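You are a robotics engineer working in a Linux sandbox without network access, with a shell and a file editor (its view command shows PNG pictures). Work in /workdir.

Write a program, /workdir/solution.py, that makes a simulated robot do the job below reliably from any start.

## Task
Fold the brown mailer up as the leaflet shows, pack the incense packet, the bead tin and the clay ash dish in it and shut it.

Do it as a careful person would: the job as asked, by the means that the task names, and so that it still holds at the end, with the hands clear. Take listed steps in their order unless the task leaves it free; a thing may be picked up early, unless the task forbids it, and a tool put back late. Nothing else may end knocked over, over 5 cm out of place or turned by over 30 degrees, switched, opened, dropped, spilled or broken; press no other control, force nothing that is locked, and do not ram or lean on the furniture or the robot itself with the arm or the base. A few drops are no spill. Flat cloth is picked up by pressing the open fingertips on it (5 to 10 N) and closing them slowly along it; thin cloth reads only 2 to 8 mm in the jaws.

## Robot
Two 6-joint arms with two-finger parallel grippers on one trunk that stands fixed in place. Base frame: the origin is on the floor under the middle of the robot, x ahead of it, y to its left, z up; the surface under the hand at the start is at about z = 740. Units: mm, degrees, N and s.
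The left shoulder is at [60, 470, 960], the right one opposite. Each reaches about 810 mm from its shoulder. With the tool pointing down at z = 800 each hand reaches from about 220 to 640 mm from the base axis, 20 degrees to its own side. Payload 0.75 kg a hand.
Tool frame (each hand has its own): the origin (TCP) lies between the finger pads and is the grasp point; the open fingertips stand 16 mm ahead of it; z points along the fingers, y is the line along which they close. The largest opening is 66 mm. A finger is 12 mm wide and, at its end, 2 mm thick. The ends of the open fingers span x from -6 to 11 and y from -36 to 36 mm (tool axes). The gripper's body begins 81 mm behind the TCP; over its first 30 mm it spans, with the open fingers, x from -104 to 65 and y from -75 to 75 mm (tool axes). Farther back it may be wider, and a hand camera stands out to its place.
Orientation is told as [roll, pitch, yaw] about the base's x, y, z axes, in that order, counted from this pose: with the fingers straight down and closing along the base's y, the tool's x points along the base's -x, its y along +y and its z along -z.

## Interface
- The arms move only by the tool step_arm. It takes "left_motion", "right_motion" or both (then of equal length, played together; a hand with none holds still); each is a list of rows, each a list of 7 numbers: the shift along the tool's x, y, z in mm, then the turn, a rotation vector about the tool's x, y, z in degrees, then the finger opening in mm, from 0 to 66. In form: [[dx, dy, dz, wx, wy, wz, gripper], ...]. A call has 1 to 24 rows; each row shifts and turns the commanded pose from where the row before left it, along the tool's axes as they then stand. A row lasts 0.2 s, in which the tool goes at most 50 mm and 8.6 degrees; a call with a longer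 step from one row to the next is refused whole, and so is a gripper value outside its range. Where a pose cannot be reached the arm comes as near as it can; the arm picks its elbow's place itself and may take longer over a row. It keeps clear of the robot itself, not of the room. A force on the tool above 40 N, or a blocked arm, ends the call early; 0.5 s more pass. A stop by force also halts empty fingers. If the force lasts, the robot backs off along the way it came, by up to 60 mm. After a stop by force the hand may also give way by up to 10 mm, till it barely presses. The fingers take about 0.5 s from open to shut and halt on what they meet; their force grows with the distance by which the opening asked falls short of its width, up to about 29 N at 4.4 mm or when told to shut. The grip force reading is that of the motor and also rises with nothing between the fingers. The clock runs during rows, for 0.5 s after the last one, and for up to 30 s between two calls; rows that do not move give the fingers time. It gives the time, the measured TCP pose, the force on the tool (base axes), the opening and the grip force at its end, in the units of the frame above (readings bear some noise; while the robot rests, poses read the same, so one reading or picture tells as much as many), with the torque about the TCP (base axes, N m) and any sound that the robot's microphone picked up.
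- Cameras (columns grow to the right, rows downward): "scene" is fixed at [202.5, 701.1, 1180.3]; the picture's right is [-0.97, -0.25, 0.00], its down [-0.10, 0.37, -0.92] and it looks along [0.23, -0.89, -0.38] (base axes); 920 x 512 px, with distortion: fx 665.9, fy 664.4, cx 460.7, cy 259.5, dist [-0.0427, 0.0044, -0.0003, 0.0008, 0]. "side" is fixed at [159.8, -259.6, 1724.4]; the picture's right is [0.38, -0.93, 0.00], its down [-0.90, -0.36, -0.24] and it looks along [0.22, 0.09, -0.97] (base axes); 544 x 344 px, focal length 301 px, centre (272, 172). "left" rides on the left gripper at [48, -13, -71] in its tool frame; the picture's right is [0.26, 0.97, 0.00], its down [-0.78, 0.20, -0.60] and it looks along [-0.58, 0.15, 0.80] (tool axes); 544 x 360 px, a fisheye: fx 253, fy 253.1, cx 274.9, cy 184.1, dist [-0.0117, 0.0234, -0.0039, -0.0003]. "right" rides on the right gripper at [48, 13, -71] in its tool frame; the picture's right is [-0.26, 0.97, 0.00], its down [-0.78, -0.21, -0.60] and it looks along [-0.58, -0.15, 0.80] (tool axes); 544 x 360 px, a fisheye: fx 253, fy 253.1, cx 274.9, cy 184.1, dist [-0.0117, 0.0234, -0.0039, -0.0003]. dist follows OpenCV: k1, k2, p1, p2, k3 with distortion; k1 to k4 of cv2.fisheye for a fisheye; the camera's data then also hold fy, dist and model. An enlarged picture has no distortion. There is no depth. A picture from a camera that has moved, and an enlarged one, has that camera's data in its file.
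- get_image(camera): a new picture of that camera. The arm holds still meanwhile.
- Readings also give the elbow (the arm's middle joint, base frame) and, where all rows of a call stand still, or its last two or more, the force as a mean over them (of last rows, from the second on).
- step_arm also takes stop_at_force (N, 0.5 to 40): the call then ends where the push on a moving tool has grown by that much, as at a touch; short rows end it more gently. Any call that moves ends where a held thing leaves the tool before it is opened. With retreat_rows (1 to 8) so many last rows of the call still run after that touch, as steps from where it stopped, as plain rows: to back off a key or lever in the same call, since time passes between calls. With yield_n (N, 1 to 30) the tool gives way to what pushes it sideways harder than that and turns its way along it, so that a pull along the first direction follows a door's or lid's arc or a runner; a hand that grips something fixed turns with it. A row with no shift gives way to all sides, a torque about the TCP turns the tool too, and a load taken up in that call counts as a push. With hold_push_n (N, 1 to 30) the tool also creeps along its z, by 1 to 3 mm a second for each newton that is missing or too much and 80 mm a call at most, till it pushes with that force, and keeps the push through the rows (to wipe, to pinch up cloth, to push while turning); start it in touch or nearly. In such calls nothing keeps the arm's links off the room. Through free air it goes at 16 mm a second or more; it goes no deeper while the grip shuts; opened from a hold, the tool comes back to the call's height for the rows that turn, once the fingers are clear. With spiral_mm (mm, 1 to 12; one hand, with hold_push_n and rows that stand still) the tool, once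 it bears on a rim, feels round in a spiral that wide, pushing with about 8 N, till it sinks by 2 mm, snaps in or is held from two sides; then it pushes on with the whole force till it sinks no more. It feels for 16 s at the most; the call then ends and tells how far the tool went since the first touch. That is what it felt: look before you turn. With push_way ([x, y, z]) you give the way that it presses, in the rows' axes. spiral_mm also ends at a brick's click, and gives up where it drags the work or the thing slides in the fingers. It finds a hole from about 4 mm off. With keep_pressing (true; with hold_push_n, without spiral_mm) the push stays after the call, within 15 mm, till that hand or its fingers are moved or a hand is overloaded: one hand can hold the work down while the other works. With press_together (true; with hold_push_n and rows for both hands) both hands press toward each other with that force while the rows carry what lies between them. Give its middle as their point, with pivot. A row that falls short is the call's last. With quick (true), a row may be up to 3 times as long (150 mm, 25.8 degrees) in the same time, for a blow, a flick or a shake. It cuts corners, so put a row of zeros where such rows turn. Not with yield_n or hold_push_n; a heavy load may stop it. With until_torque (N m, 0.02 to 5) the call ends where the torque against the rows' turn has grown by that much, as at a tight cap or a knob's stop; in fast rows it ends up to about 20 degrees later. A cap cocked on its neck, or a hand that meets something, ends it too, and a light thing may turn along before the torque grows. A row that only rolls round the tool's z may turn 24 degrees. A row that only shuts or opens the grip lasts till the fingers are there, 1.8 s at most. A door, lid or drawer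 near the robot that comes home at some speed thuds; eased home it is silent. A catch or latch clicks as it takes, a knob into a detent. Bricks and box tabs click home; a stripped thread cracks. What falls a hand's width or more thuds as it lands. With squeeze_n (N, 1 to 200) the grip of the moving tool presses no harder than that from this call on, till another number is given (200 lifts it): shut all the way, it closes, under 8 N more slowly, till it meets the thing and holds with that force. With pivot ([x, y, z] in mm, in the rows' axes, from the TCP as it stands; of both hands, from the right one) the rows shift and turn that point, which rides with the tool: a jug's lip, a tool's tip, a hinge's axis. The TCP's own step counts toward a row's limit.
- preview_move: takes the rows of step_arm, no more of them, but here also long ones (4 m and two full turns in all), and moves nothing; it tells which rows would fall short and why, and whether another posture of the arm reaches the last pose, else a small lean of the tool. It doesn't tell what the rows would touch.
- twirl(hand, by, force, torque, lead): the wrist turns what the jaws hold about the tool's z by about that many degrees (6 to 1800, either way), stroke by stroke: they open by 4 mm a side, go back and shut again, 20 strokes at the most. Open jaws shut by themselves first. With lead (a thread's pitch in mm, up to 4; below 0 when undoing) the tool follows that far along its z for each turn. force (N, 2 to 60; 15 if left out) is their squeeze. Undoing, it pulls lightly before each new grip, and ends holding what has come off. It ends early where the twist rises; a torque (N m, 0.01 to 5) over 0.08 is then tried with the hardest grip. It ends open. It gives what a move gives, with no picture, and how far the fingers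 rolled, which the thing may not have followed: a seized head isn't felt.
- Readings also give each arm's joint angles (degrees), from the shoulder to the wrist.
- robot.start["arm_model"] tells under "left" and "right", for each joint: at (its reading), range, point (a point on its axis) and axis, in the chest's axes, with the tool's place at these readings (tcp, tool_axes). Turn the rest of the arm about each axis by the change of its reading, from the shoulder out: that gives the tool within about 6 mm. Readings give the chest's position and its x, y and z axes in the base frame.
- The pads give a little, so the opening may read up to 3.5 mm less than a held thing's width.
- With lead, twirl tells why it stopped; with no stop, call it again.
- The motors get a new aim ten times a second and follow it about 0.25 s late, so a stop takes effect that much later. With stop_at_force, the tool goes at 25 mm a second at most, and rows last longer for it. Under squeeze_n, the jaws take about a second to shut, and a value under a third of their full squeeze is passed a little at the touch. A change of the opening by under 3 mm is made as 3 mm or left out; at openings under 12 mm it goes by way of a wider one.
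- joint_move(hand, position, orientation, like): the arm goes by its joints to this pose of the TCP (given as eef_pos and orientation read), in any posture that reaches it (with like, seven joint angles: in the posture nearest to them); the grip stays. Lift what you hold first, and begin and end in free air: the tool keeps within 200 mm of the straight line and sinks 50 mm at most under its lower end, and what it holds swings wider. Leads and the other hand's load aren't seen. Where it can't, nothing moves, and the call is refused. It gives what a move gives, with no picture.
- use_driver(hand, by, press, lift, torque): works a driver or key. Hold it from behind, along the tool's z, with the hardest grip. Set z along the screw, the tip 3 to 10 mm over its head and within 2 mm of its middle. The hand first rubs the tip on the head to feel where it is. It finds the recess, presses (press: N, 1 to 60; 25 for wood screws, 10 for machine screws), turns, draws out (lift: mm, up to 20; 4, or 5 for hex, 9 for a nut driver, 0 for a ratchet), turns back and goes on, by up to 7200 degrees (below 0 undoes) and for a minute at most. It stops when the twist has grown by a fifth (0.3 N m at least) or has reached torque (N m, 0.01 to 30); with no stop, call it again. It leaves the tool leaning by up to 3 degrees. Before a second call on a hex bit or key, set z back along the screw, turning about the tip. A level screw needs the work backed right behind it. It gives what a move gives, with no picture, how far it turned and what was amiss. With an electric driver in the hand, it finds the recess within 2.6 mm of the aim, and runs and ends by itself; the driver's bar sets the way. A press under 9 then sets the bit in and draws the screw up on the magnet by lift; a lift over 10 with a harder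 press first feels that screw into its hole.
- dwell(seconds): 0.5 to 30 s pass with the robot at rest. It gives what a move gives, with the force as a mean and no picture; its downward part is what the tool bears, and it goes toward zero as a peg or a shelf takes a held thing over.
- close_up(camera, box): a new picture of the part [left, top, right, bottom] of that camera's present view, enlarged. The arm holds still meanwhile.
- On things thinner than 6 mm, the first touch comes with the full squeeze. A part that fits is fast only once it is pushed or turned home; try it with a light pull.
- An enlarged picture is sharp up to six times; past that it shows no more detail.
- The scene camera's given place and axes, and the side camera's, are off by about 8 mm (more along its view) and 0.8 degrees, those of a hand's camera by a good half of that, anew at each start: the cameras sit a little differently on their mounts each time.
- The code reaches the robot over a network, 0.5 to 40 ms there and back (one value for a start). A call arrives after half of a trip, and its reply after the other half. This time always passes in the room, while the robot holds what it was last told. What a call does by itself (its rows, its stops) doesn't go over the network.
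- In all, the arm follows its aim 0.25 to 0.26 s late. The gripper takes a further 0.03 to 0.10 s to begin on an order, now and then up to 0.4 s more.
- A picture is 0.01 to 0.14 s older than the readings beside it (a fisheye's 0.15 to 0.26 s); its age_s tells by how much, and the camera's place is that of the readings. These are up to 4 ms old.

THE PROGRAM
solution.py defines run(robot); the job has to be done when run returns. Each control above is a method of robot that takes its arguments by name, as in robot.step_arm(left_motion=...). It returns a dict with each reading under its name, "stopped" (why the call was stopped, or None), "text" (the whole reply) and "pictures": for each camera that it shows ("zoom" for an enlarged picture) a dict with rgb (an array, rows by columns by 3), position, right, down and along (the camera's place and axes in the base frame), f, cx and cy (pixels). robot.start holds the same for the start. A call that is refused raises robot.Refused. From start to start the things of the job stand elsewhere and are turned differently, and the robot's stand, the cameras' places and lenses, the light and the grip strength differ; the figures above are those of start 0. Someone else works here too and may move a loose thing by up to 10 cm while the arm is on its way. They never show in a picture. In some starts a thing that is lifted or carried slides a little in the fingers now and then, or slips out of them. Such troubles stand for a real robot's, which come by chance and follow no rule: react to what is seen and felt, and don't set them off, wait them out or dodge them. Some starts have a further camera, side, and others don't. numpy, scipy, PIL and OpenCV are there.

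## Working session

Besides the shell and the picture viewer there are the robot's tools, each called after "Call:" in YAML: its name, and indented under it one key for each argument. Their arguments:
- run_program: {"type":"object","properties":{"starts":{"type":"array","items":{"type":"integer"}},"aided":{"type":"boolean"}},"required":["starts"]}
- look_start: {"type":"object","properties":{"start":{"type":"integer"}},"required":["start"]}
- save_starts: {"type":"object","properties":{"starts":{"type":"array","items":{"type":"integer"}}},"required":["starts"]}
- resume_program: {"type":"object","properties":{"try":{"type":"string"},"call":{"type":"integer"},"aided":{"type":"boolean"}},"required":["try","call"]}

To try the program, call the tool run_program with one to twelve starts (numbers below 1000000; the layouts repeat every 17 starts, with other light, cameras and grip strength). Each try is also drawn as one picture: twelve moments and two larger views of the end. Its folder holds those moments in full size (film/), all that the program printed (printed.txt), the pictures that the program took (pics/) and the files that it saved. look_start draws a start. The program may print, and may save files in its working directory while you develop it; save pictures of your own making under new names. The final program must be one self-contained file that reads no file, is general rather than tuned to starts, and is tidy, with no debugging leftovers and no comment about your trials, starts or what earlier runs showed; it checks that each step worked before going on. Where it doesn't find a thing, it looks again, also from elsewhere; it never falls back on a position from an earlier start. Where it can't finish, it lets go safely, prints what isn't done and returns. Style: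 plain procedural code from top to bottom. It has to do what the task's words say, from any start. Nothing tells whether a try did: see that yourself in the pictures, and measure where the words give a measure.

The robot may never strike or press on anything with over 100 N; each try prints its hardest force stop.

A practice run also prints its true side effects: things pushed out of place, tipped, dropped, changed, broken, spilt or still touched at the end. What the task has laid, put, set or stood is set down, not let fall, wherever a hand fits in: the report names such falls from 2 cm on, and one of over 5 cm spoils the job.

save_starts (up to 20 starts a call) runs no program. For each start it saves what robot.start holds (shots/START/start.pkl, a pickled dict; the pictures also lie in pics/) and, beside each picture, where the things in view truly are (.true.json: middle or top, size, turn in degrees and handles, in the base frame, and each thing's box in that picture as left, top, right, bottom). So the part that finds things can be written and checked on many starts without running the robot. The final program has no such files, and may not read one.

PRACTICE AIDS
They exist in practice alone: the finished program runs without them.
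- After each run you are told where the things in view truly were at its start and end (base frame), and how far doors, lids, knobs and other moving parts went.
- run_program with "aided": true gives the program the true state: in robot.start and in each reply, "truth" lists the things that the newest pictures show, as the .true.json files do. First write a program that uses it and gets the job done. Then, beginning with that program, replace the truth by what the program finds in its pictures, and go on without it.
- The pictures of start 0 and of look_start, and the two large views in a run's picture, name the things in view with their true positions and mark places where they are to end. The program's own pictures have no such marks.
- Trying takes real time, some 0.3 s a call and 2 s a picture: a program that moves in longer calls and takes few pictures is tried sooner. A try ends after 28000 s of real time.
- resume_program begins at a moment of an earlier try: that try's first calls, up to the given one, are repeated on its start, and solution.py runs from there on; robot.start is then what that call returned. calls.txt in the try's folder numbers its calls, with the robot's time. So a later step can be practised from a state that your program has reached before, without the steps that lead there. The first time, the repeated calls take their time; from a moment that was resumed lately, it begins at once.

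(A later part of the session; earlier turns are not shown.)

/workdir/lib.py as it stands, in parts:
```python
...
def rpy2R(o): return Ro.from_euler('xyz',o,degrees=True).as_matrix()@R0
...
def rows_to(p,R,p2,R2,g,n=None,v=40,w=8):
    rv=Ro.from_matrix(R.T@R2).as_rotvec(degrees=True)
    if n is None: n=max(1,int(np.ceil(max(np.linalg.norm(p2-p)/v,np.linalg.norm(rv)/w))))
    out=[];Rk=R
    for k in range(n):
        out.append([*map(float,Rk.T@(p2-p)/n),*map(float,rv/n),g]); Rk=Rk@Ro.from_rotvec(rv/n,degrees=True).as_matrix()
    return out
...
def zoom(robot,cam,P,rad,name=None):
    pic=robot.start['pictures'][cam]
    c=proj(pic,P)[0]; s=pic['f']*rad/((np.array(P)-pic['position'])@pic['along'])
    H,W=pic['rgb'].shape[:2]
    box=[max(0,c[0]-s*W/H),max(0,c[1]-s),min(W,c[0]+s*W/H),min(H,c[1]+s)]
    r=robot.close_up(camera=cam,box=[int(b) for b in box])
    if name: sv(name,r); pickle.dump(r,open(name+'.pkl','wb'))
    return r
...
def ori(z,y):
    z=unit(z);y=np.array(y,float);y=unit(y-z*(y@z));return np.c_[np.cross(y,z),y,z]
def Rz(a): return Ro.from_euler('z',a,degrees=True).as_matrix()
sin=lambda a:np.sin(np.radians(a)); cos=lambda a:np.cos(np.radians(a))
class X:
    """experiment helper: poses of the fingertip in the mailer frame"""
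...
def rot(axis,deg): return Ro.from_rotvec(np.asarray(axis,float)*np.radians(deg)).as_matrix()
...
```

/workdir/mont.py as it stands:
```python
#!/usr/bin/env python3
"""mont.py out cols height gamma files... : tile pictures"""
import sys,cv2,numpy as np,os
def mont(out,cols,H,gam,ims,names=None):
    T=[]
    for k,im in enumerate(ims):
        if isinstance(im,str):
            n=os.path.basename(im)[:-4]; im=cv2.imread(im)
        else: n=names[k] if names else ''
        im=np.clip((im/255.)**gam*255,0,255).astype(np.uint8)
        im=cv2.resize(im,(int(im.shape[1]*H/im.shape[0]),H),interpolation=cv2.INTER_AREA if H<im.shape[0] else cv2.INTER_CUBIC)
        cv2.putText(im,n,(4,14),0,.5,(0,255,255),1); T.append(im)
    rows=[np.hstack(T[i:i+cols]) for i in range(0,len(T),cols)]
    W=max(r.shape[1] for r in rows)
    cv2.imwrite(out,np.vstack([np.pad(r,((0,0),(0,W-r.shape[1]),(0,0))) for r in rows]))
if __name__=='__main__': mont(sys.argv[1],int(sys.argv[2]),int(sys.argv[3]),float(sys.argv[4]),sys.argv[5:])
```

Call:
run_program:
  starts: [3]
  aided: true

```text
start 3: the program ran to its end; ended at 34 s after 21 calls; force stops 0; side effects: none; picture: runs/007_start3/film.png
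truly, at the start (base frame, mm): brown mailer middle [313.0, -116.0, 741.0], turned -90.0 degrees; incense packet middle [515.0, -301.0, 749.0], turned 11.0 degrees; brown mailer inside top [317.0, -116.0, 743.0], turned -90.0 degrees; bead tin middle [448.0, 181.0, 749.0], turned 47.0 degrees; clay ash dish middle [577.0, -416.0, 748.0], turned 150.0 degrees; brown mailer left wall top middle [313.0, 44.0, 741.0], turned to 0.0 degrees (shut 90.0, open 0.0); brown mailer left outer wall middle [313.0, 9.0, 741.0], turned to -0.0 degrees (shut 90.0, open 0.0); brown mailer left inner wall middle [313.0, 78.0, 741.0], turned to 0.0 degrees (shut 90.0, open 0.0); brown mailer left back ear middle [397.0, -2.0, 741.0], turned to 0.0 degrees (shut 90.0, open 0.0); clay trunk middle [420.0, -563.0, 810.0], turned -90.0 degrees; clay bough middle [475.0, -505.0, 784.0], turned 0.0 degrees; clay wreath middle [517.0, -563.0, 809.0], turned 0.0 degrees; brown mailer left front ear middle [229.0, -2.0, 741.0], turned to -0.0 degrees (shut 90.0, open 0.0); brown mailer left lid wing middle [483.0, -11.0, 741.0], turned to 0.0 degrees (shut 90.0, open 0.0); pegged painting block middle [475.0, -535.0, 756.0], turned -90.0 degrees; brown mailer back wall middle [399.0, -116.0, 741.0], turned to -0.0 degrees (shut 90.0, open 0.0)
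truly, at the end (base frame, mm): brown mailer middle [322.0, -148.0, 742.0], turned -89.0 degrees; incense packet middle [516.0, -305.0, 749.0], turned 8.0 degrees; brown mailer inside top [326.0, -148.0, 743.0], turned -89.0 degrees; bead tin middle [448.0, 181.0, 749.0], turned 47.0 degrees; clay ash dish middle [577.0, -416.0, 748.0], turned 150.0 degrees; brown mailer left inner wall middle [320.0, 46.0, 742.0], turned to 0.1 degrees (shut 90.0, open 0.0); brown mailer left wall top middle [320.0, 12.0, 742.0], turned to -0.1 degrees (shut 90.0, open 0.0); brown mailer left outer wall middle [321.0, -23.0, 742.0], turned to -0.0 degrees (shut 90.0, open 0.0); brown mailer left back ear middle [405.0, -33.0, 742.0], turned to 0.1 degrees (shut 90.0, open 0.0); brown mailer left front ear middle [237.0, -36.0, 742.0], turned to 0.0 degrees (shut 90.0, open 0.0); brown mailer left lid wing middle [491.0, -41.0, 742.0], turned to 0.0 degrees (shut 90.0, open 0.0); brown mailer back wall middle [408.0, -147.0, 742.0], turned to -0.0 degrees (shut 90.0, open 0.0); brown mailer front wall middle [237.0, -149.0, 741.0], turned to -0.0 degrees (shut 90.0, open 0.0); brown mailer lid middle [492.0, -146.0, 742.0], turned to 0.0 degrees (shut 90.0, open 0.0); clay trunk middle [420.0, -563.0, 810.0], turned -90.0 degrees; brown mailer right inner wall middle [325.0, -342.0, 742.0], turned to 0.0 degrees (shut 90.0, open 0.0)
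truly, parts that move: brown mailer left wall top turns from 90 (shut) to 0 (open) degrees: 0 at the start, -0.3 to 0.8 on the way, -0.1 at the end; brown mailer left outer wall turns from 90 (shut) to 0 (open) degrees: -0 at the start, -0 to -0 on the way, -0 at the end; brown mailer left inner wall turns from 90 (shut) to 0 (open) degrees: 0 at the start, 0 to 1.2 on the way, 0.1 at the end; brown mailer left back ear turns from 90 (shut) to 0 (open) degrees: 0 at the start, 0 to 0.1 on the way, 0.1 at the end; brown mailer left front ear turns from 90 (shut) to 0 (open) degrees: -0 at the start, -0 to -0 on the way, 0 at the end; brown mailer left lid wing turns from 90 (shut) to 0 (open) degrees: 0 at the start, 0 to 0 on the way, 0 at the end; brown mailer back wall turns from 90 (shut) to 0 (open) degrees: -0 at the start, -0 to -0 on the way, -0 at the end; brown mailer front wall turns from 90 (shut) to 0 (open) degrees: -0 at the start, -0 to -0 on the way, -0 at the end
.0, -2.0, 741.0], 'handles': [[233.0, 16.0, 741.0]], 'moves': 'turns', 'axis': [1.0, 0.0, 0.0], 'pivot': [227.0, -26.0, 741.0], 'now': -0.0, 'shut_open': [90.0, 0.0]}, {'name': 'brown mailer left lid wing', 'centre': [483.0, -11.0, 741.0], 'handles': [[493.0, 12.0, 741.0]], 'moves': 'turns', 'axis': [1.0, 0.0, 0.0], 'pivot': [481.0, -34.0, 741.0], 'now': 0.0, 'shut_open': [90.0, 0.0]}, {'name': 'brown mailer back wall', 'centre': [399.0, -116.0, 741.0], 'moves': 'turns', 'axis': [0.0, -1.0, 0.0], 'pivot': [367.0, -116.0, 741.0], 'now': -0.0, 'shut_open': [90.0, 0.0]}, {'name': 'brown mailer front wall', 'centre': [228.0, -116.0, 741.0], 'moves': 'turns', 'axis': [0.0, 1.0, 0.0], 'pivot': [259.0, -116.0, 741.0], 'now': -0.0, 'shut_open': [90.0, 0.0]}, {'name': 'brown mailer lid', 'centre': [483.0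, -116.0, 741.0], 'moves': 'turns', 'axis': [0.0, -1.0, 0.0], 'pivot': [430.0, -116.0, 741.0], 'now': -0.0, 'shut_open': [90.0, 0.0]}, {'name': 'clay trunk', 'centre': [420.0, -563.0, 810.0], 'size': [30.0, 20.0, 124.0], 'yaw': -90.0, 'tilt': 0, 'foot_top_z': [748.0, 871.0]}, {'name': 'brown mailer tuck flap', 'centre': [563.0, -116.0, 741.0], 'handles': [[583.0, -116.0, 741.0]], 'moves': 'turns', 'axis': [0.0, -1.0, 0.0], 'pivot': [535.0, -116.0, 741.0], 'now': -0.0, 'shut_open': [90.0, 0.0]}], 'pictures': {}}
A [-235.3    8.8    2.6]
l cmd [-187.7    8.     7.5] at [-186.1    9.6    9.8] F [-3.3 -1.4  0.7] rot 0.7 66.0  
v01 {} [([314.0, -122.0, 741.0], -90.0, 0)]
l cmd [-187.     8.    -1.4] at [-183.2   10.4    4.6] F [-4.7 -1.6  5.6] rot 1.5 66.0  
v02 {'left inner wall': 0.9, 'left wall top': 0.8} [([315.0, -124.0, 742.0], -90.0, 0)]
l cmd [-187.     8.    -1.4] at [-182.4   11.2    4.8] F [-3.9 -1.5  5.3] rot 1.5 64.0  
l cmd [-186.3    8.     6.3] at [-181.1   10.2   10.9] F [-1.9 -1.1  2.1] rot 1.2 56.5  
v03 {} [([315.0, -126.0, 741.0], -90.0, 0)]
l cmd [-184.2    8.    12.6] at [-181.     9.7   14.7] F [-3.9 -1.3  0.2] rot 0.8 32.8  
v04 {} [([315.0, -125.0, 742.0], -90.0, 0)]
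l cmd [-180.2    8.    19.3] at [-177.4   10.3   20.9] F [-6.1 -2.6  1.1] rot 2.3 11.9  
v05 {} [([315.0, -125.0, 742.0], -90.0, 0)]
l cmd [-182.7    8.    15.6] at [-180.6    6.7    6.4] F [ 4.8  3.5 -2.4] rot 1.6 0.0  
l cmd [-182.7    8.    15.6] at [-181.2   11.6   20.4] F [-0.8  0.3  9.6] rot 2.0 64.2  
l cmd [-195.1    8.   110.6] at [-196.1    6.5  100.8] F [ 4.2  2.  -0.7] rot 1.6 66.0  
v06 {} [([322.0, -148.0, 742.0], -89.0, 0)]
v07 {} [([322.0, -148.0, 742.0], -89.0, 0)]
```

```bash
cd /workdir; cat >> lib.py <<'E'
SG={'left':-1,'right':1}
def chain(h,q):
    """TCP, tool axes, joint axes and joint points for six joint angles"""
    s=SG[h];R=rot([0,0,s],q[0]);p=np.array([60,-470.*s,960]);ax=[[0,0,s]];pt=[p]
    for a,ang,nxt in(([0,1,0],q[1],[59.55,0,300]),([0,1,0],q[2],[0,0,300]),([0,0,s],q[3],[0,0,0]),([0,1,0],q[4],[0,0,0]),([0,0,s],q[5],[0,0,199.75])):
        ax.append(R@a);pt.append(p);R=R@rot(a,ang);p=p+R@nxt
    return p,R,np.array(ax,float),np.array(pt)
def ik(h,p,R):
    s=SG[h];w=p-199.75*R[:,2]-[60,-470.*s,960]
    a=np.degrees(np.arctan2(w[1],w[0]));r=np.hypot(w[0],w[1]);d=np.linalg.norm(w);L=np.hypot(59.55,300);off=np.degrees(np.arctan2(59.55,300))
    c=(d*d-L*L-300**2)/(2*L*300)
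    if abs(c)>=1: return None
    e=np.degrees(np.arccos(c));q1=np.degrees(np.arctan2(r,w[2])-np.arctan2(300*sin(e),L+300*cos(e)))-off;q2=e+off
    W=(Rz(a)@rot([0,1,0],q1+q2)).T@R
    q4=np.degrees(np.arccos(W[2,2]));q3=np.degrees(np.arctan2(W[1,2],W[0,2]));q5=np.degrees(np.arctan2(W[2,1],-W[2,0]))
    return np.array([s*a,q1,q2,s*q3,q4,s*q5])
def ok(q): return q is not None and -100<q[1]<66 and 25<q[2]<174 and abs(q[3])<130 and 15<q[4]<120 and abs(q[5])<168
def j6(r,h): return np.delete(r[h+'_joint angles'],2)
E
cat > solution.py <<'E'
import sys; sys.path.insert(0,'/workdir')
from lib import *
def run(robot):
    x=X(robot);rng=np.random.default_rng(1);D=[]
    park={'left':[250,380,1000],'right':[250,-380,1050]}
    def goto(h,p,R):
        rows=rows_to(*x.C[h],np.array(p,float),R,66);x.C[h]=(np.array(p,float),R)
        for i in range(0,len(rows),24): x.r=robot.step_arm(**{h+'_motion':rows[i:i+24]})
    for h in park: goto(h,park[h],rpy2R([0,0,0]))
    for c in('scene','side'): D.append((c,None,zoom(robot,c,x.c+x.M@[0,70,0],230 if c=='side' else 150)['pictures']['zoom']))
    for h in park:
        n=0;s=-SG[h]
        while n<30:
            t=rng.uniform(0,45);d=rng.uniform(-60,70);yaw=rng.uniform(-120,60)*s
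            z=np.array([sin(t)*sin(d),-s*sin(t)*cos(d),-cos(t)])
            R=ori(z,Rz(yaw)@[0,1,0]);p=x.c+x.M@[rng.uniform(-130,50)*s,rng.uniform(-30,120),rng.uniform(70,150)]
            q=ik(h,p,R)
            if not ok(q) or (p-200*z)[0]<230: continue
            n+=1
            goto(h,p,R);r=x.r
            D.append((h,{k:v for k,v in r.items() if k.startswith(h)}|{'cmd':(p,R),'q':q},robot.get_image(camera=h)['pictures'][h]))
            print(h,q,j6(r,h)-q,r['stopped'] or '')
        goto(h,park[h],rpy2R([0,0,0]))
    pickle.dump((x.c,x.M,D),open('cal.pkl','wb'))
    print(robot.preview_move(left_motion=[[0,0,0,0,0,0,66]])['text'])
E
```

```text
(no output)
```

Call:
run_program:
  starts: [4,13]
  aided: true

```text
start 4: the program ran to its end; ended at 139 s after 127 calls; force stops 0; side effects: none; picture: runs/008_start4/film.png
truly, at the start (base frame, mm): brown mailer middle [373.0, -67.0, 741.0], turned -77.0 degrees; incense packet middle [321.0, -357.0, 749.0], turned 145.0 degrees; brown mailer inside top [377.0, -66.0, 743.0], turned -77.0 degrees; bead tin middle [567.0, 291.0, 749.0], turned 32.0 degrees; clay ash dish middle [567.0, -237.0, 748.0], turned -143.0 degrees; brown mailer left outer wall middle [345.0, 55.0, 741.0], turned to -0.0 degrees (shut 90.0, open 0.0); brown mailer left wall top middle [337.0, 89.0, 741.0], turned to 0.0 degrees (shut 90.0, open 0.0); brown mailer left inner wall middle [329.0, 122.0, 741.0], turned to 0.0 degrees (shut 90.0, open 0.0); brown mailer left back ear middle [429.0, 63.0, 741.0], turned to 0.0 degrees (shut 90.0, open 0.0); brown mailer left front ear middle [265.0, 25.0, 741.0], turned to -0.0 degrees (shut 90.0, open 0.0); brown mailer right front ear middle [317.0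, -197.0, 741.0], turned to -0.0 degrees (shut 90.0, open 0.0); brown mailer right wall top middle [410.0, -222.0, 741.0], turned to 0.0 degrees (shut 90.0, open 0.0); brown mailer right outer wall middle [402.0, -188.0, 741.0], turned to -0.0 degrees (shut 90.0, open 0.0); brown mailer right inner wall middle [418.0, -256.0, 741.0], turned to 0.0 degrees (shut 90.0, open 0.0); brown mailer back wall middle [457.0, -47.0, 741.0], turned to -0.0 degrees (shut 90.0, open 0.0); brown mailer front wall middle [290.0, -86.0, 741.0], turned to 0.0 degrees (shut 90.0, open 0.0)
truly, at the end (base frame, mm): brown mailer middle [376.0, -73.0, 742.0], turned -77.0 degrees; incense packet middle [321.0, -357.0, 749.0], turned 145.0 degrees; brown mailer inside top [379.0, -72.0, 743.0], turned -77.0 degrees; bead tin middle [567.0, 291.0, 749.0], turned 32.0 degrees; clay ash dish middle [567.0, -237.0, 748.0], turned -143.0 degrees; clay trunk middle [420.0, -463.0, 810.0], turned -90.0 degrees; clay bough middle [475.0, -405.0, 784.0], turned 0.0 degrees; brown mailer right front ear middle [318.0, -202.0, 742.0], turned to -0.0 degrees (shut 90.0, open 0.0); brown mailer right inner wall middle [418.0, -263.0, 742.0], turned to -0.0 degrees (shut 90.0, open 0.0); clay wreath middle [517.0, -463.0, 809.0], turned 0.0 degrees; brown mailer right wall top middle [410.0, -229.0, 742.0], turned to 0.0 degrees (shut 90.0, open 0.0); pegged painting block middle [475.0, -435.0, 756.0], turned -90.0 degrees; brown mailer right outer wall middle [403.0, -195.0, 742.0], turned to 0.0 degrees (shut 90.0, open 0.0); brown mailer front wall middle [292.0, -92.0, 742.0], turned to 0.0 degrees (shut 90.0, open 0.0); brown mailer right back ear middle [482.0, -166.0, 742.0], turned to 0.0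 degrees (shut 90.0, open 0.0); candlestick foot middle [495.0, -600.0, 755.0], turned -90.0 degrees
truly, parts that move: brown mailer left outer wall turns from 90 (shut) to 0 (open) degrees: -0 at the start, -0 to -0 on the way, 0 at the end; brown mailer left wall top turns from 90 (shut) to 0 (open) degrees: 0 at the start, 0 to 0 on the way, -0 at the end; brown mailer left inner wall turns from 90 (shut) to 0 (open) degrees: 0 at the start, 0 to 0 on the way, -0 at the end; brown mailer left back ear turns from 90 (shut) to 0 (open) degrees: 0 at the start, 0 to 0 on the way, 0 at the end; brown mailer left front ear turns from 90 (shut) to 0 (open) degrees: -0 at the start, -0 to -0 on the way, 0 at the end; brown mailer right front ear turns from 90 (shut) to 0 (open) degrees: -0 at the start, -0 to -0 on the way, -0 at the end; brown mailer right wall top turns from 90 (shut) to 0 (open) degrees: 0 at the start, 0 to 0 on the way, 0 at the end; brown mailer right outer wall turns from 90 (shut) to 0 (open) degrees: -0 at the start, -0 to -0 on the way, 0 at the end
9.4] 
left [ 60.5  38.2  82.7   0.2  39.8 -30. ] [-21.6  32.3 -57.   47.   35.1  93.8] 
left [  46.7   30.8  106.5   78.1   15.  -118. ] [  2.5  13.  -39.7 -53.3  40.7 191.3] 
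left [ 50.2  54.2  41.3  10.9  58.  -64. ] [-16.8  -8.   42.6  41.7  -7.8  78.2] 
right [ 34.9   7.5 121.7  29.1  25.9 -75.7] [ 0.4 -0.5  0.7 -0.2 -0.1  0.2] 
right [ 60.3  27.6 104.4 -35.2  27.7  35. ] [-0.2 -0.4  0.5 -0.2 -0.2 -0.2] 
right [43.6 31.8 84.5  8.8 53.8 18.7] [ 0.1 -0.2  0.2 -0.3  0.4 -0.4] 
right [ 22.8  25.2 108.2  61.4  46.4  17.7] [ 0.3  1.  -0.4 -0.   0.1 -0.2] 
right [ 42.2  49.6  55.   28.8  70.2 -17. ] [-0.  -0.2  0.5 -0.2  0.1  0.5] 
right [ 34.9  52.1  54.8   2.9  74.  -47.9] [ 0.2 -0.  -0.2  0.4  0.1  0.4] 
right [33.9 30.1 97.2 18.2 59.4 20. ] [ 0.4  1.1 -0.8 -0.5  0.4 -0.1] 
right [40.6 23.3 94.7  8.7 52.2 61. ] [-0.3  1.   0.4  0.2  0.4 -0.7] 
right [41.8 40.1 74.4 35.9 70.7 56.5] [-0.2 -0.2  0.1 -1.   0.2 -0.1] 
right [42.9 38.6 72.2  9.3 67.2  8.4] [-0.2  1.3 -0.5  0.   0.2  0.5] 
right [ 52.   44.5  65.1  -0.6  60.8 -17.4] [-0.  -0.3  0.6 -0.5  0.1  0.5] 
right [45.7 42.1 74.1  6.1 58.1 -9.7] [ 0.2  1.2 -0.5 -0.7  0.2 -0.3] 
right [46.9 35.8 75.   5.7 64.3  3.5] [-0.1  1.3 -0.3 -0.3 -0.2 -0. ] 
right [44.7 24.5 89.8  9.  61.2 18.3] [ 0.2  1.3 -0.6 -0.4  0.2 -0.3] 
right [51.2 36.2 74.8 -7.9 38.5  2.4] [-0.1 -0.3  0.5 -0.2  0.7  0.5] 
right [47.6 35.5 85.4  7.2 52.5 -7.3] [ 0.4  0.4 -0.4 -0.8 -0.3  0.5] 
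right [52.  37.4 80.9  8.2 41.2 -5.1] [-0.  -0.3  0.5 -0.7  0.6 -0.1] 
right [ 27.9  35.5  78.7  40.4  53.9 -67.3] [-0.  -0.4  0.7 -0.8 -0.4  0.6] 
right [30.5 29.8 93.  34.5 58.6 23.3] [-0.1  1.1 -0.4 -0.2 -0.2 -0.7] 
right [32.3 37.9 83.8 21.2 54.6 76.8] [-0.3 -0.6  0.7  0.2 -0.3 -0.7] 
right [ 44.7  61.   36.6   4.1  81.5 102.6] [ 0.2 -0.1  0.5  0.1 -0.2 -0.1] 
right [ 42.1  30.   93.8  36.4  41.6 -31.8] [ 0.5  1.  -0.3 -0.8 -0.4  0.7] 
right [37.  27.  95.4 13.1 52.7  5.2] [ 0.2  1.  -0.2  0.  -0.1 -0.1] 
right [43.3 40.  77.7  1.5 41.  36. ] [-0.2 -0.3  0.4 -0.1  0.6 -0.2] 
right [ 44.5  44.   68.5   4.2  64.8 -52.5] [-0.1 -0.2  0.2 -0.3 -0.   0.5] 
right [ 43.2  44.2  72.9  28.6  39.  -23.6] [-0.1 -0.  -0.5 -0.8  0.3 -0. ] 
right [ 52.6  37.6  77.   -3.2  58.5 -37.4] [-0.1  1.4 -0.5 -0.1 -0.   0.3] 
right [ 39.7  28.3  96.9  -8.3  30.4 -73.7] [ 0.3  0.9 -0.2 -1.1  0.3  1.6] 
right [ 46.7  48.7  50.4  -5.1  68.9 -23.6] [-0.1 -0.2  0.6 -0.5 -0.2 -0.4] 
right [ 36.9  22.7 101.8  22.6  26.8  42.6] [ 0.4  1.1 -0.4 -0.9 -0.1 -0.1] 
every row is in reach

start 13: the program ran to its end; ended at 134 s after 127 calls; force stops 0; side effects: none; picture: runs/008_start13/film.png
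truly, at the start (base frame, mm): brown mailer middle [334.0, 12.0, 741.0], turned -72.0 degrees; incense packet middle [500.0, -375.0, 749.0], turned -170.0 degrees; brown mailer inside top [338.0, 13.0, 743.0], turned -72.0 degrees; bead tin middle [446.0, 296.0, 749.0], turned -21.0 degrees; clay ash dish middle [586.0, -210.0, 748.0], turned 59.0 degrees; brown mailer left outer wall middle [295.0, 130.0, 741.0], turned to -0.0 degrees (shut 90.0, open 0.0); brown mailer left back ear middle [378.0, 146.0, 741.0], turned to 0.0 degrees (shut 90.0, open 0.0); brown mailer back wall middle [415.0, 39.0, 741.0], turned to -0.0 degrees (shut 90.0, open 0.0); brown mailer left wall top middle [284.0, 164.0, 741.0], turned to 0.0 degrees (shut 90.0, open 0.0); brown mailer left front ear middle [219.0, 93.0, 741.0], turned to -0.0 degrees (shut 90.0, open 0.0); brown mailer front wall middle [253.0, -15.0, 741.0], turned to 0.0 degrees (shut 90.0, open 0.0); brown mailer left inner wall middle [273.0, 196.0, 741.0], turned to 0.0 degrees (shut 90.0, open 0.0); brown mailer left lid wing middle [462.0, 165.0, 741.0], turned to 0.0 degrees (shut 90.0, open 0.0); brown mailer lid middle [495.0, 65.0, 741.0], turned to -0.0 degrees (shut 90.0, open 0.0); brown mailer right back ear middle [450.0, -70.0, 741.0], turned to 0.0 degrees (shut 90.0, open 0.0); brown mailer right inner wall middle [395.0, -173.0, 741.0], turned to 0.0 degrees (shut 90.0, open 0.0)
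truly, at the end (base frame, mm): brown mailer middle [334.0, 12.0, 741.0], turned -72.0 degrees; incense packet middle [500.0, -375.0, 749.0], turned -170.0 degrees; brown mailer inside top [338.0, 13.0, 743.0], turned -72.0 degrees; bead tin middle [446.0, 296.0, 749.0], turned -21.0 degrees; clay ash dish middle [586.0, -210.0, 748.0], turned 59.0 degrees; clay trunk middle [370.0, -513.0, 810.0], turned -90.0 degrees; brown mailer left inner wall middle [273.0, 196.0, 741.0], turned to 0.0 degrees (shut 90.0, open 0.0); clay bough middle [425.0, -455.0, 784.0], turned 0.0 degrees; brown mailer left wall top middle [284.0, 164.0, 741.0], turned to 0.0 degrees (shut 90.0, open 0.0); folded teal t-shirt middle [385.0, 600.0, 771.0], turned -89.0 degrees; clay wreath middle [467.0, -513.0, 809.0], turned 0.0 degrees; folded teal t-shirt middle [390.0, 607.0, 750.0], turned -91.0 degrees; pegged painting block middle [425.0, -485.0, 756.0], turned -90.0 degrees; brown mailer left outer wall middle [295.0, 130.0, 741.0], turned to -0.0 degrees (shut 90.0, open 0.0); brown mailer left back ear middle [378.0, 146.0, 741.0], turned to 0.0 degrees (shut 90.0, open 0.0); brown mailer left front ear middle [219.0, 93.0, 741.0], turned to -0.0 degrees (shut 90.0, open 0.0)
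truly, parts that move: brown mailer left outer wall turns from 90 (shut) to 0 (open) degrees: -0 at the start, -0 to -0 on the way, -0 at the end; brown mailer left back ear turns from 90 (shut) to 0 (open) degrees: 0 at the start, 0 to 0 on the way, 0 at the end; brown mailer back wall turns from 90 (shut) to 0 (open) degrees: -0 at the start, -0 to -0 on the way, -0 at the end; brown mailer left wall top turns from 90 (shut) to 0 (open) degrees: 0 at the start, 0 to 0 on the way, 0 at the end; brown mailer left front ear turns from 90 (shut) to 0 (open) degrees: -0 at the start, -0 to -0 on the way, -0 at the end; brown mailer front wall turns from 90 (shut) to 0 (open) degrees: 0 at the start, 0 to 0 on the way, 0 at the end; brown mailer left inner wall turns from 90 (shut) to 0 (open) degrees: 0 at the start, 0 to 0 on the way, 0 at the end; brown mailer left lid wing turns from 90 (shut) to 0 (open) degrees: 0 at the start, 0 to 0 on the way, 0 at the end
6  37.5  32.9 -56.1] [-0.1  1.  -0.4  0.   0.2 -0.6] 
left [34.3 40.8 78.4 50.9 64.2 50.3] [ 0.2 -0.2 -0.2 -0.   0.5 -0.7] 
left [ 55.4  26.   97.1  -1.8  40.7 -57.7] [-0.4  0.9 -0.9  0.4  0.8 -0. ] 
left [45.5 35.2 77.   6.1 66.5 24.4] [ 0.  -0.3 -0.4  0.2  0.8 -1.3] 
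right [58.5 59.1 31.8 -1.9 86.3 35.8] [-0.4  0.7 -0.8 -0.1  0.8  0.1] 
right [58.1 39.6 63.3  1.5 76.5 59.3] [-0.   1.8 -1.3 -0.7  0.6 -0.3] 
right [ 58.5  46.6  63.6   3.3  63.5 -36.8] [ 0.   0.2 -0.5 -0.7  0.9  0.7] 
right [ 54.6  47.6  48.6   2.   83.2 -31.1] [ 0.1 -0.6  1.3 -0.3 -0.5 -0.3] 
right [ 57.6  48.4  73.1 -25.5  17.8  71. ] [-0.4 -0.3 -0.6  0.5  0.7 -0.6] 
right [ 56.6  44.3  65.8   4.2  66.3 -48.1] [-0.3  0.5 -0.  -0.2  0.2  0.5] 
right [51.2 61.2 37.4 13.1 80.8 63.1] [ 0.1  0.1 -0.2 -0.4  0.3 -0.2] 
right [ 56.7  28.6 100.6   2.6  31.5 -35.7] [-0.4  1.2 -0.6 -0.7  0.4  0.9] 
right [59.4 52.1 55.2  6.4 65.1 20.1] [-0.4 -0.1  0.2 -0.7  0.2 -0.4] 
right [58.9 58.  42.1  4.  75.3 -1.1] [ 0.2  1.1 -1.8 -0.2  1.7  0.4] 
right [  41.7   29.8  108.7   80.1   18.1 -123.9] [ 0.4  0.9 -0.7 -2.4 -0.1  2.3] 
right [ 53.6  43.6  61.4  10.3  48.1 -62. ] [-0.2 -0.2  0.5  0.2  0.1 -0.3] 
right [ 47.9  12.5 114.4  14.8  24.2 -51.1] [ 0.8  1.2 -0.9 -1.4  0.2  1.1] 
right [53.1 38.8 71.7  6.3 58.3 30. ] [-0.2 -0.   0.1 -0.6  0.4 -0. ] 
right [ 35.2  27.3 104.4  63.6  39.1  26.2] [ 0.4  1.1 -0.8 -0.8  0.2  0.8] 
right [51.2 59.9 35.1 26.4 74.7 -4.1] [-0.3  0.6 -1.2 -0.2  1.1  1.1] 
right [ 44.   63.3  32.8   2.9  84.4 -38.3] [-0.1  2.5 -2.8  0.2  1.6  0.3] 
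right [44.  34.5 89.  18.8 60.4 30.4] [-0.1  1.2 -1.  -0.5  0.5 -0.2] 
right [50.7 29.5 84.2  6.1 55.3 72.9] [-0.1  1.1  0.7 -0.   0.  -0. ] 
right [50.9 46.  63.2 35.7 70.  67. ] [-0.  -0.3  0.6 -0.7 -0.   0.5] 
right [51.9 46.8 57.   8.5 72.8 18.6] [-0.5  1.9 -1.1  0.1  0.5  0.2] 
right [60.4 56.6 41.9 -2.  72.1 -8.9] [-0.2  0.3 -0.5 -0.5  1.   0.7] 
right [54.6 50.4 57.9  4.6 65.1  0.4] [ 0.1  1.6 -0.9 -0.8  0.6 -0. ] 
right [55.8 44.4 59.2  4.6 70.7 13.4] [-0.2  1.7 -1.1 -0.4  0.4 -0.1] 
right [54.1 31.4 78.1  7.8 64.7 28.9] [ 0.4  1.7 -1.4 -0.7  0.9 -0.2] 
right [ 60.5  46.5  55.9 -12.8  48.6  12.7] [-0.6 -0.3  0.8 -0.2  0.7  0.2] 
right [56.7 42.8 71.7  5.4 58.   3.2] [ 0.3  1.9 -1.6 -0.7  0.6  0.4] 
right [61.  45.8 65.1  2.9 47.9  7.6] [ 0.1  0.3 -0.4 -0.7  0.8  0. ] 
right [ 38.7  39.4  71.5  36.9  50.3 -55. ] [-0.2  1.3  0.2 -1.  -0.2  0.8] 
right [41.  33.5 86.3 34.1 55.9 34.2] [-0.3  1.3 -0.6 -0.6 -0.1 -0.2] 
every row is in reach
```

```bash
cd /workdir; grep -n left runs/008_start4/printed.txt | cut -c1-100 | head -14; cat > t3.py <<'E'
from lib import *
from mont import mont
out=[]
for s,idx in((13,[0,1,2,3,4,5,6,7]),(4,[32,33,34,35])):
    c,M,D=pickle.load(open(f'runs/008_start{s}/cal.pkl','rb'))
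    out+=[cv2.resize(D[i][2]['rgb'][:,:,::-1].copy(),(544,360)) for i in idx]
mont('a.png',4,300,1,out)
E
python3 t3.py
```

```text
1:left [ 36.   34.2  88.6  46.1  47.2 -17.8] [-0.2 -0.6  0.7  0.1  0.2  0.2] 
2:left [60.4 41.5 70.  -4.1 54.1 -2.5] [-0.  -0.5  0.5  0.3  0.  -0.3] 
3:left [50.2 44.2 54.9  8.6 77.2 64. ] [ 0.4 -0.2  0.1 -0.4  0.3 -0.3] 
4:left [48.8 40.5 63.2  1.  74.7 11.3] [ 0.3  1.3 -0.5  0.3  0.2  0.4] 
5:left [46.4 50.6 50.  26.4 71.5 73.6] [ 0.2 -0.1 -0.6 -0.3  0.4 -0.4] 
6:left [ 36.5  29.2  92.3  49.3  46.7 -11.4] [ 0.2  1.  -0.5 -0.1  0.2  0.5] 
7:left [ 52.7  35.3  92.6 -34.   19.4  74.9] [ 0.1 -0.6  0.7  1.   0.1 -0.3] 
8:left [41.1 49.9 62.3 37.5 78.7 60.4] [ 0.2 -0.7  0.6 -0.3 -0.2 -0.4] 
9:left [ 42.6  36.   84.7  35.9  61.2 -26.3] [-0.1  0.8 -0.2 -0.5 -0.1  0.6] 
10:left [48.7 35.4 93.7 42.1 17.9 39. ] [-0.  -0.4  0.3  0.4  0.  -0.7] 
11:left [ 39.4  33.9  89.   53.   60.1 -73.1] [ 0.2 -0.2  0.8 -0.1 -0.4  0.6] 
12:left [ 41.7  61.4  35.3  31.5  85.1 -15.3] [-0.1 -0.6  0.6 -0.2  0.1 -0.3] 
13:left [ 56.7  36.5  82.8 -12.   35.7  72.6] [-0.   1.1 -0.3  0.3  0.1 -0.7] 
14:left [ 54.2  46.7  56.3   4.8  75.3 -16. ] [-0.1 -0.5  0.3 -0.5  0.2  0.7] 
```

View /workdir/a.png

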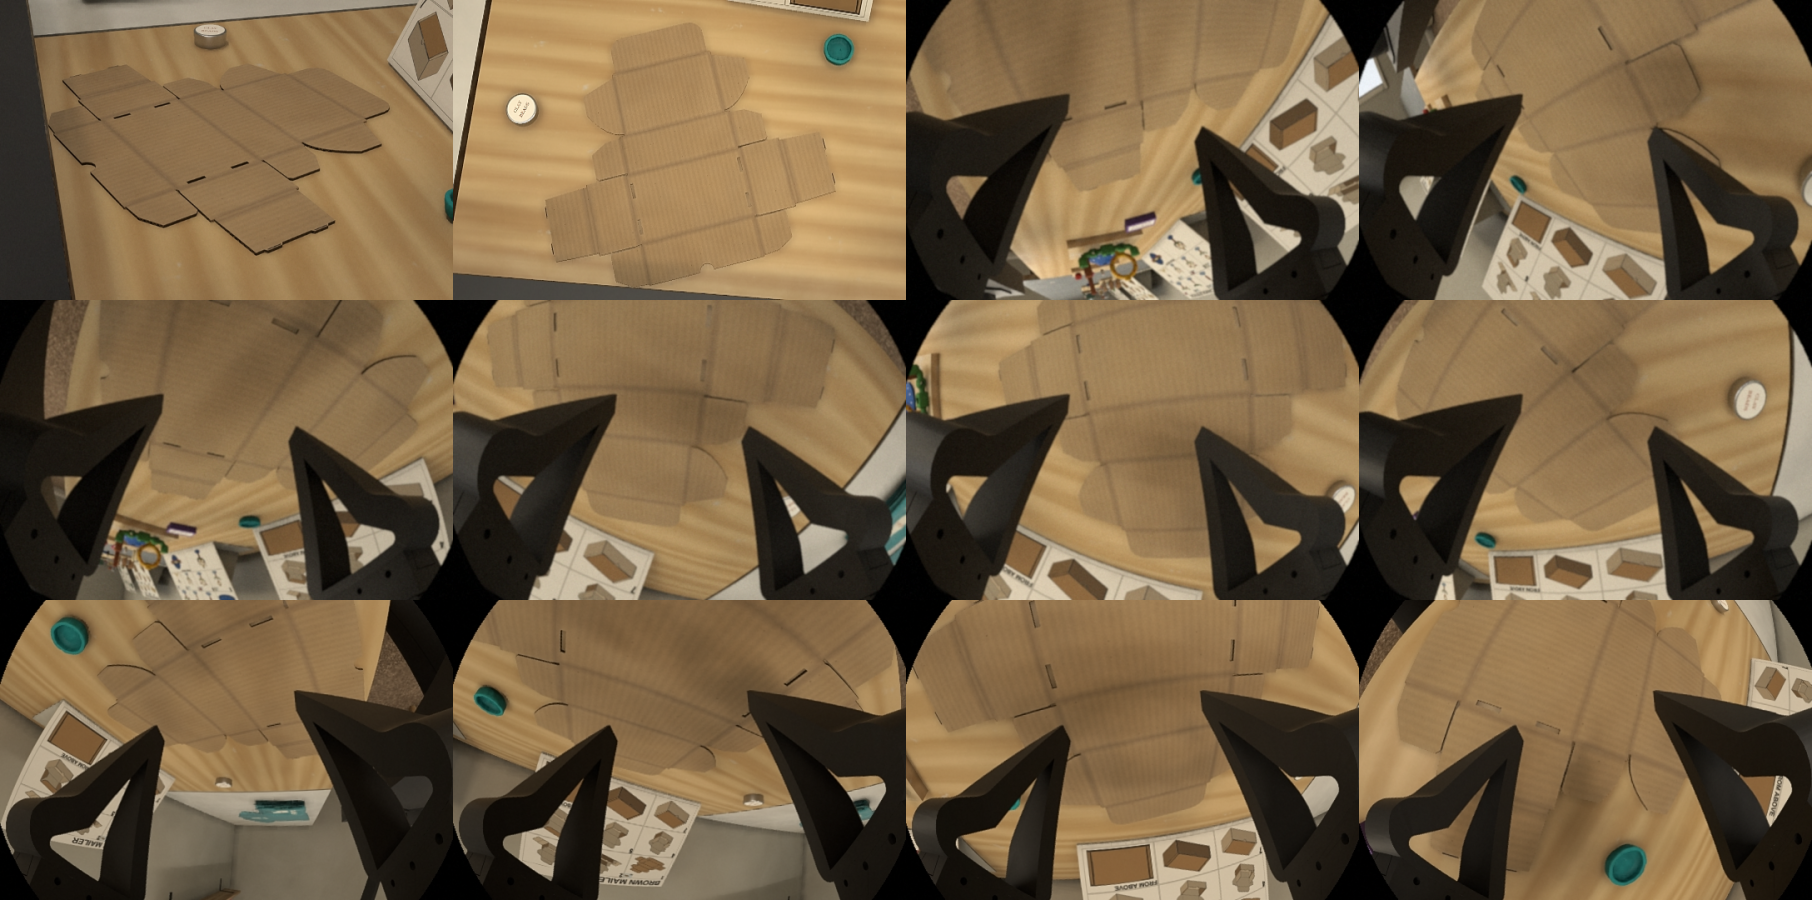

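```bash
cd /workdir; cat > t3.py <<'E'
from lib import *
from mont import mont
out=[]
for s,idx in((13,[0,5,7]),(4,[33])):
    c,M,D=pickle.load(open(f'runs/008_start{s}/cal.pkl','rb'))
    for i in idx:
        im=cv2.resize(D[i][2]['rgb'],(544,360)).astype(np.float32)
        L=np.log(cv2.GaussianBlur(im,(0,0),1.)+2)
        for f,sc in((L[...,1]-L[...,2],700),(L[...,0]-L[...,1],1500),((L[...,1]-L[...,2])-1.5*(L[...,0]-L[...,1]),900),(L[...,1]-cv2.GaussianBlur(L[...,1],(0,0),6),1200)):
            g=np.clip(128+(f-np.median(f[60:150,200:340]))*sc,0,255).astype(np.uint8);out.append(np.dstack([g]*3))
mont('a.png',4,260,1,out)
E
python3 t3.py
```

```text
(no output)
```

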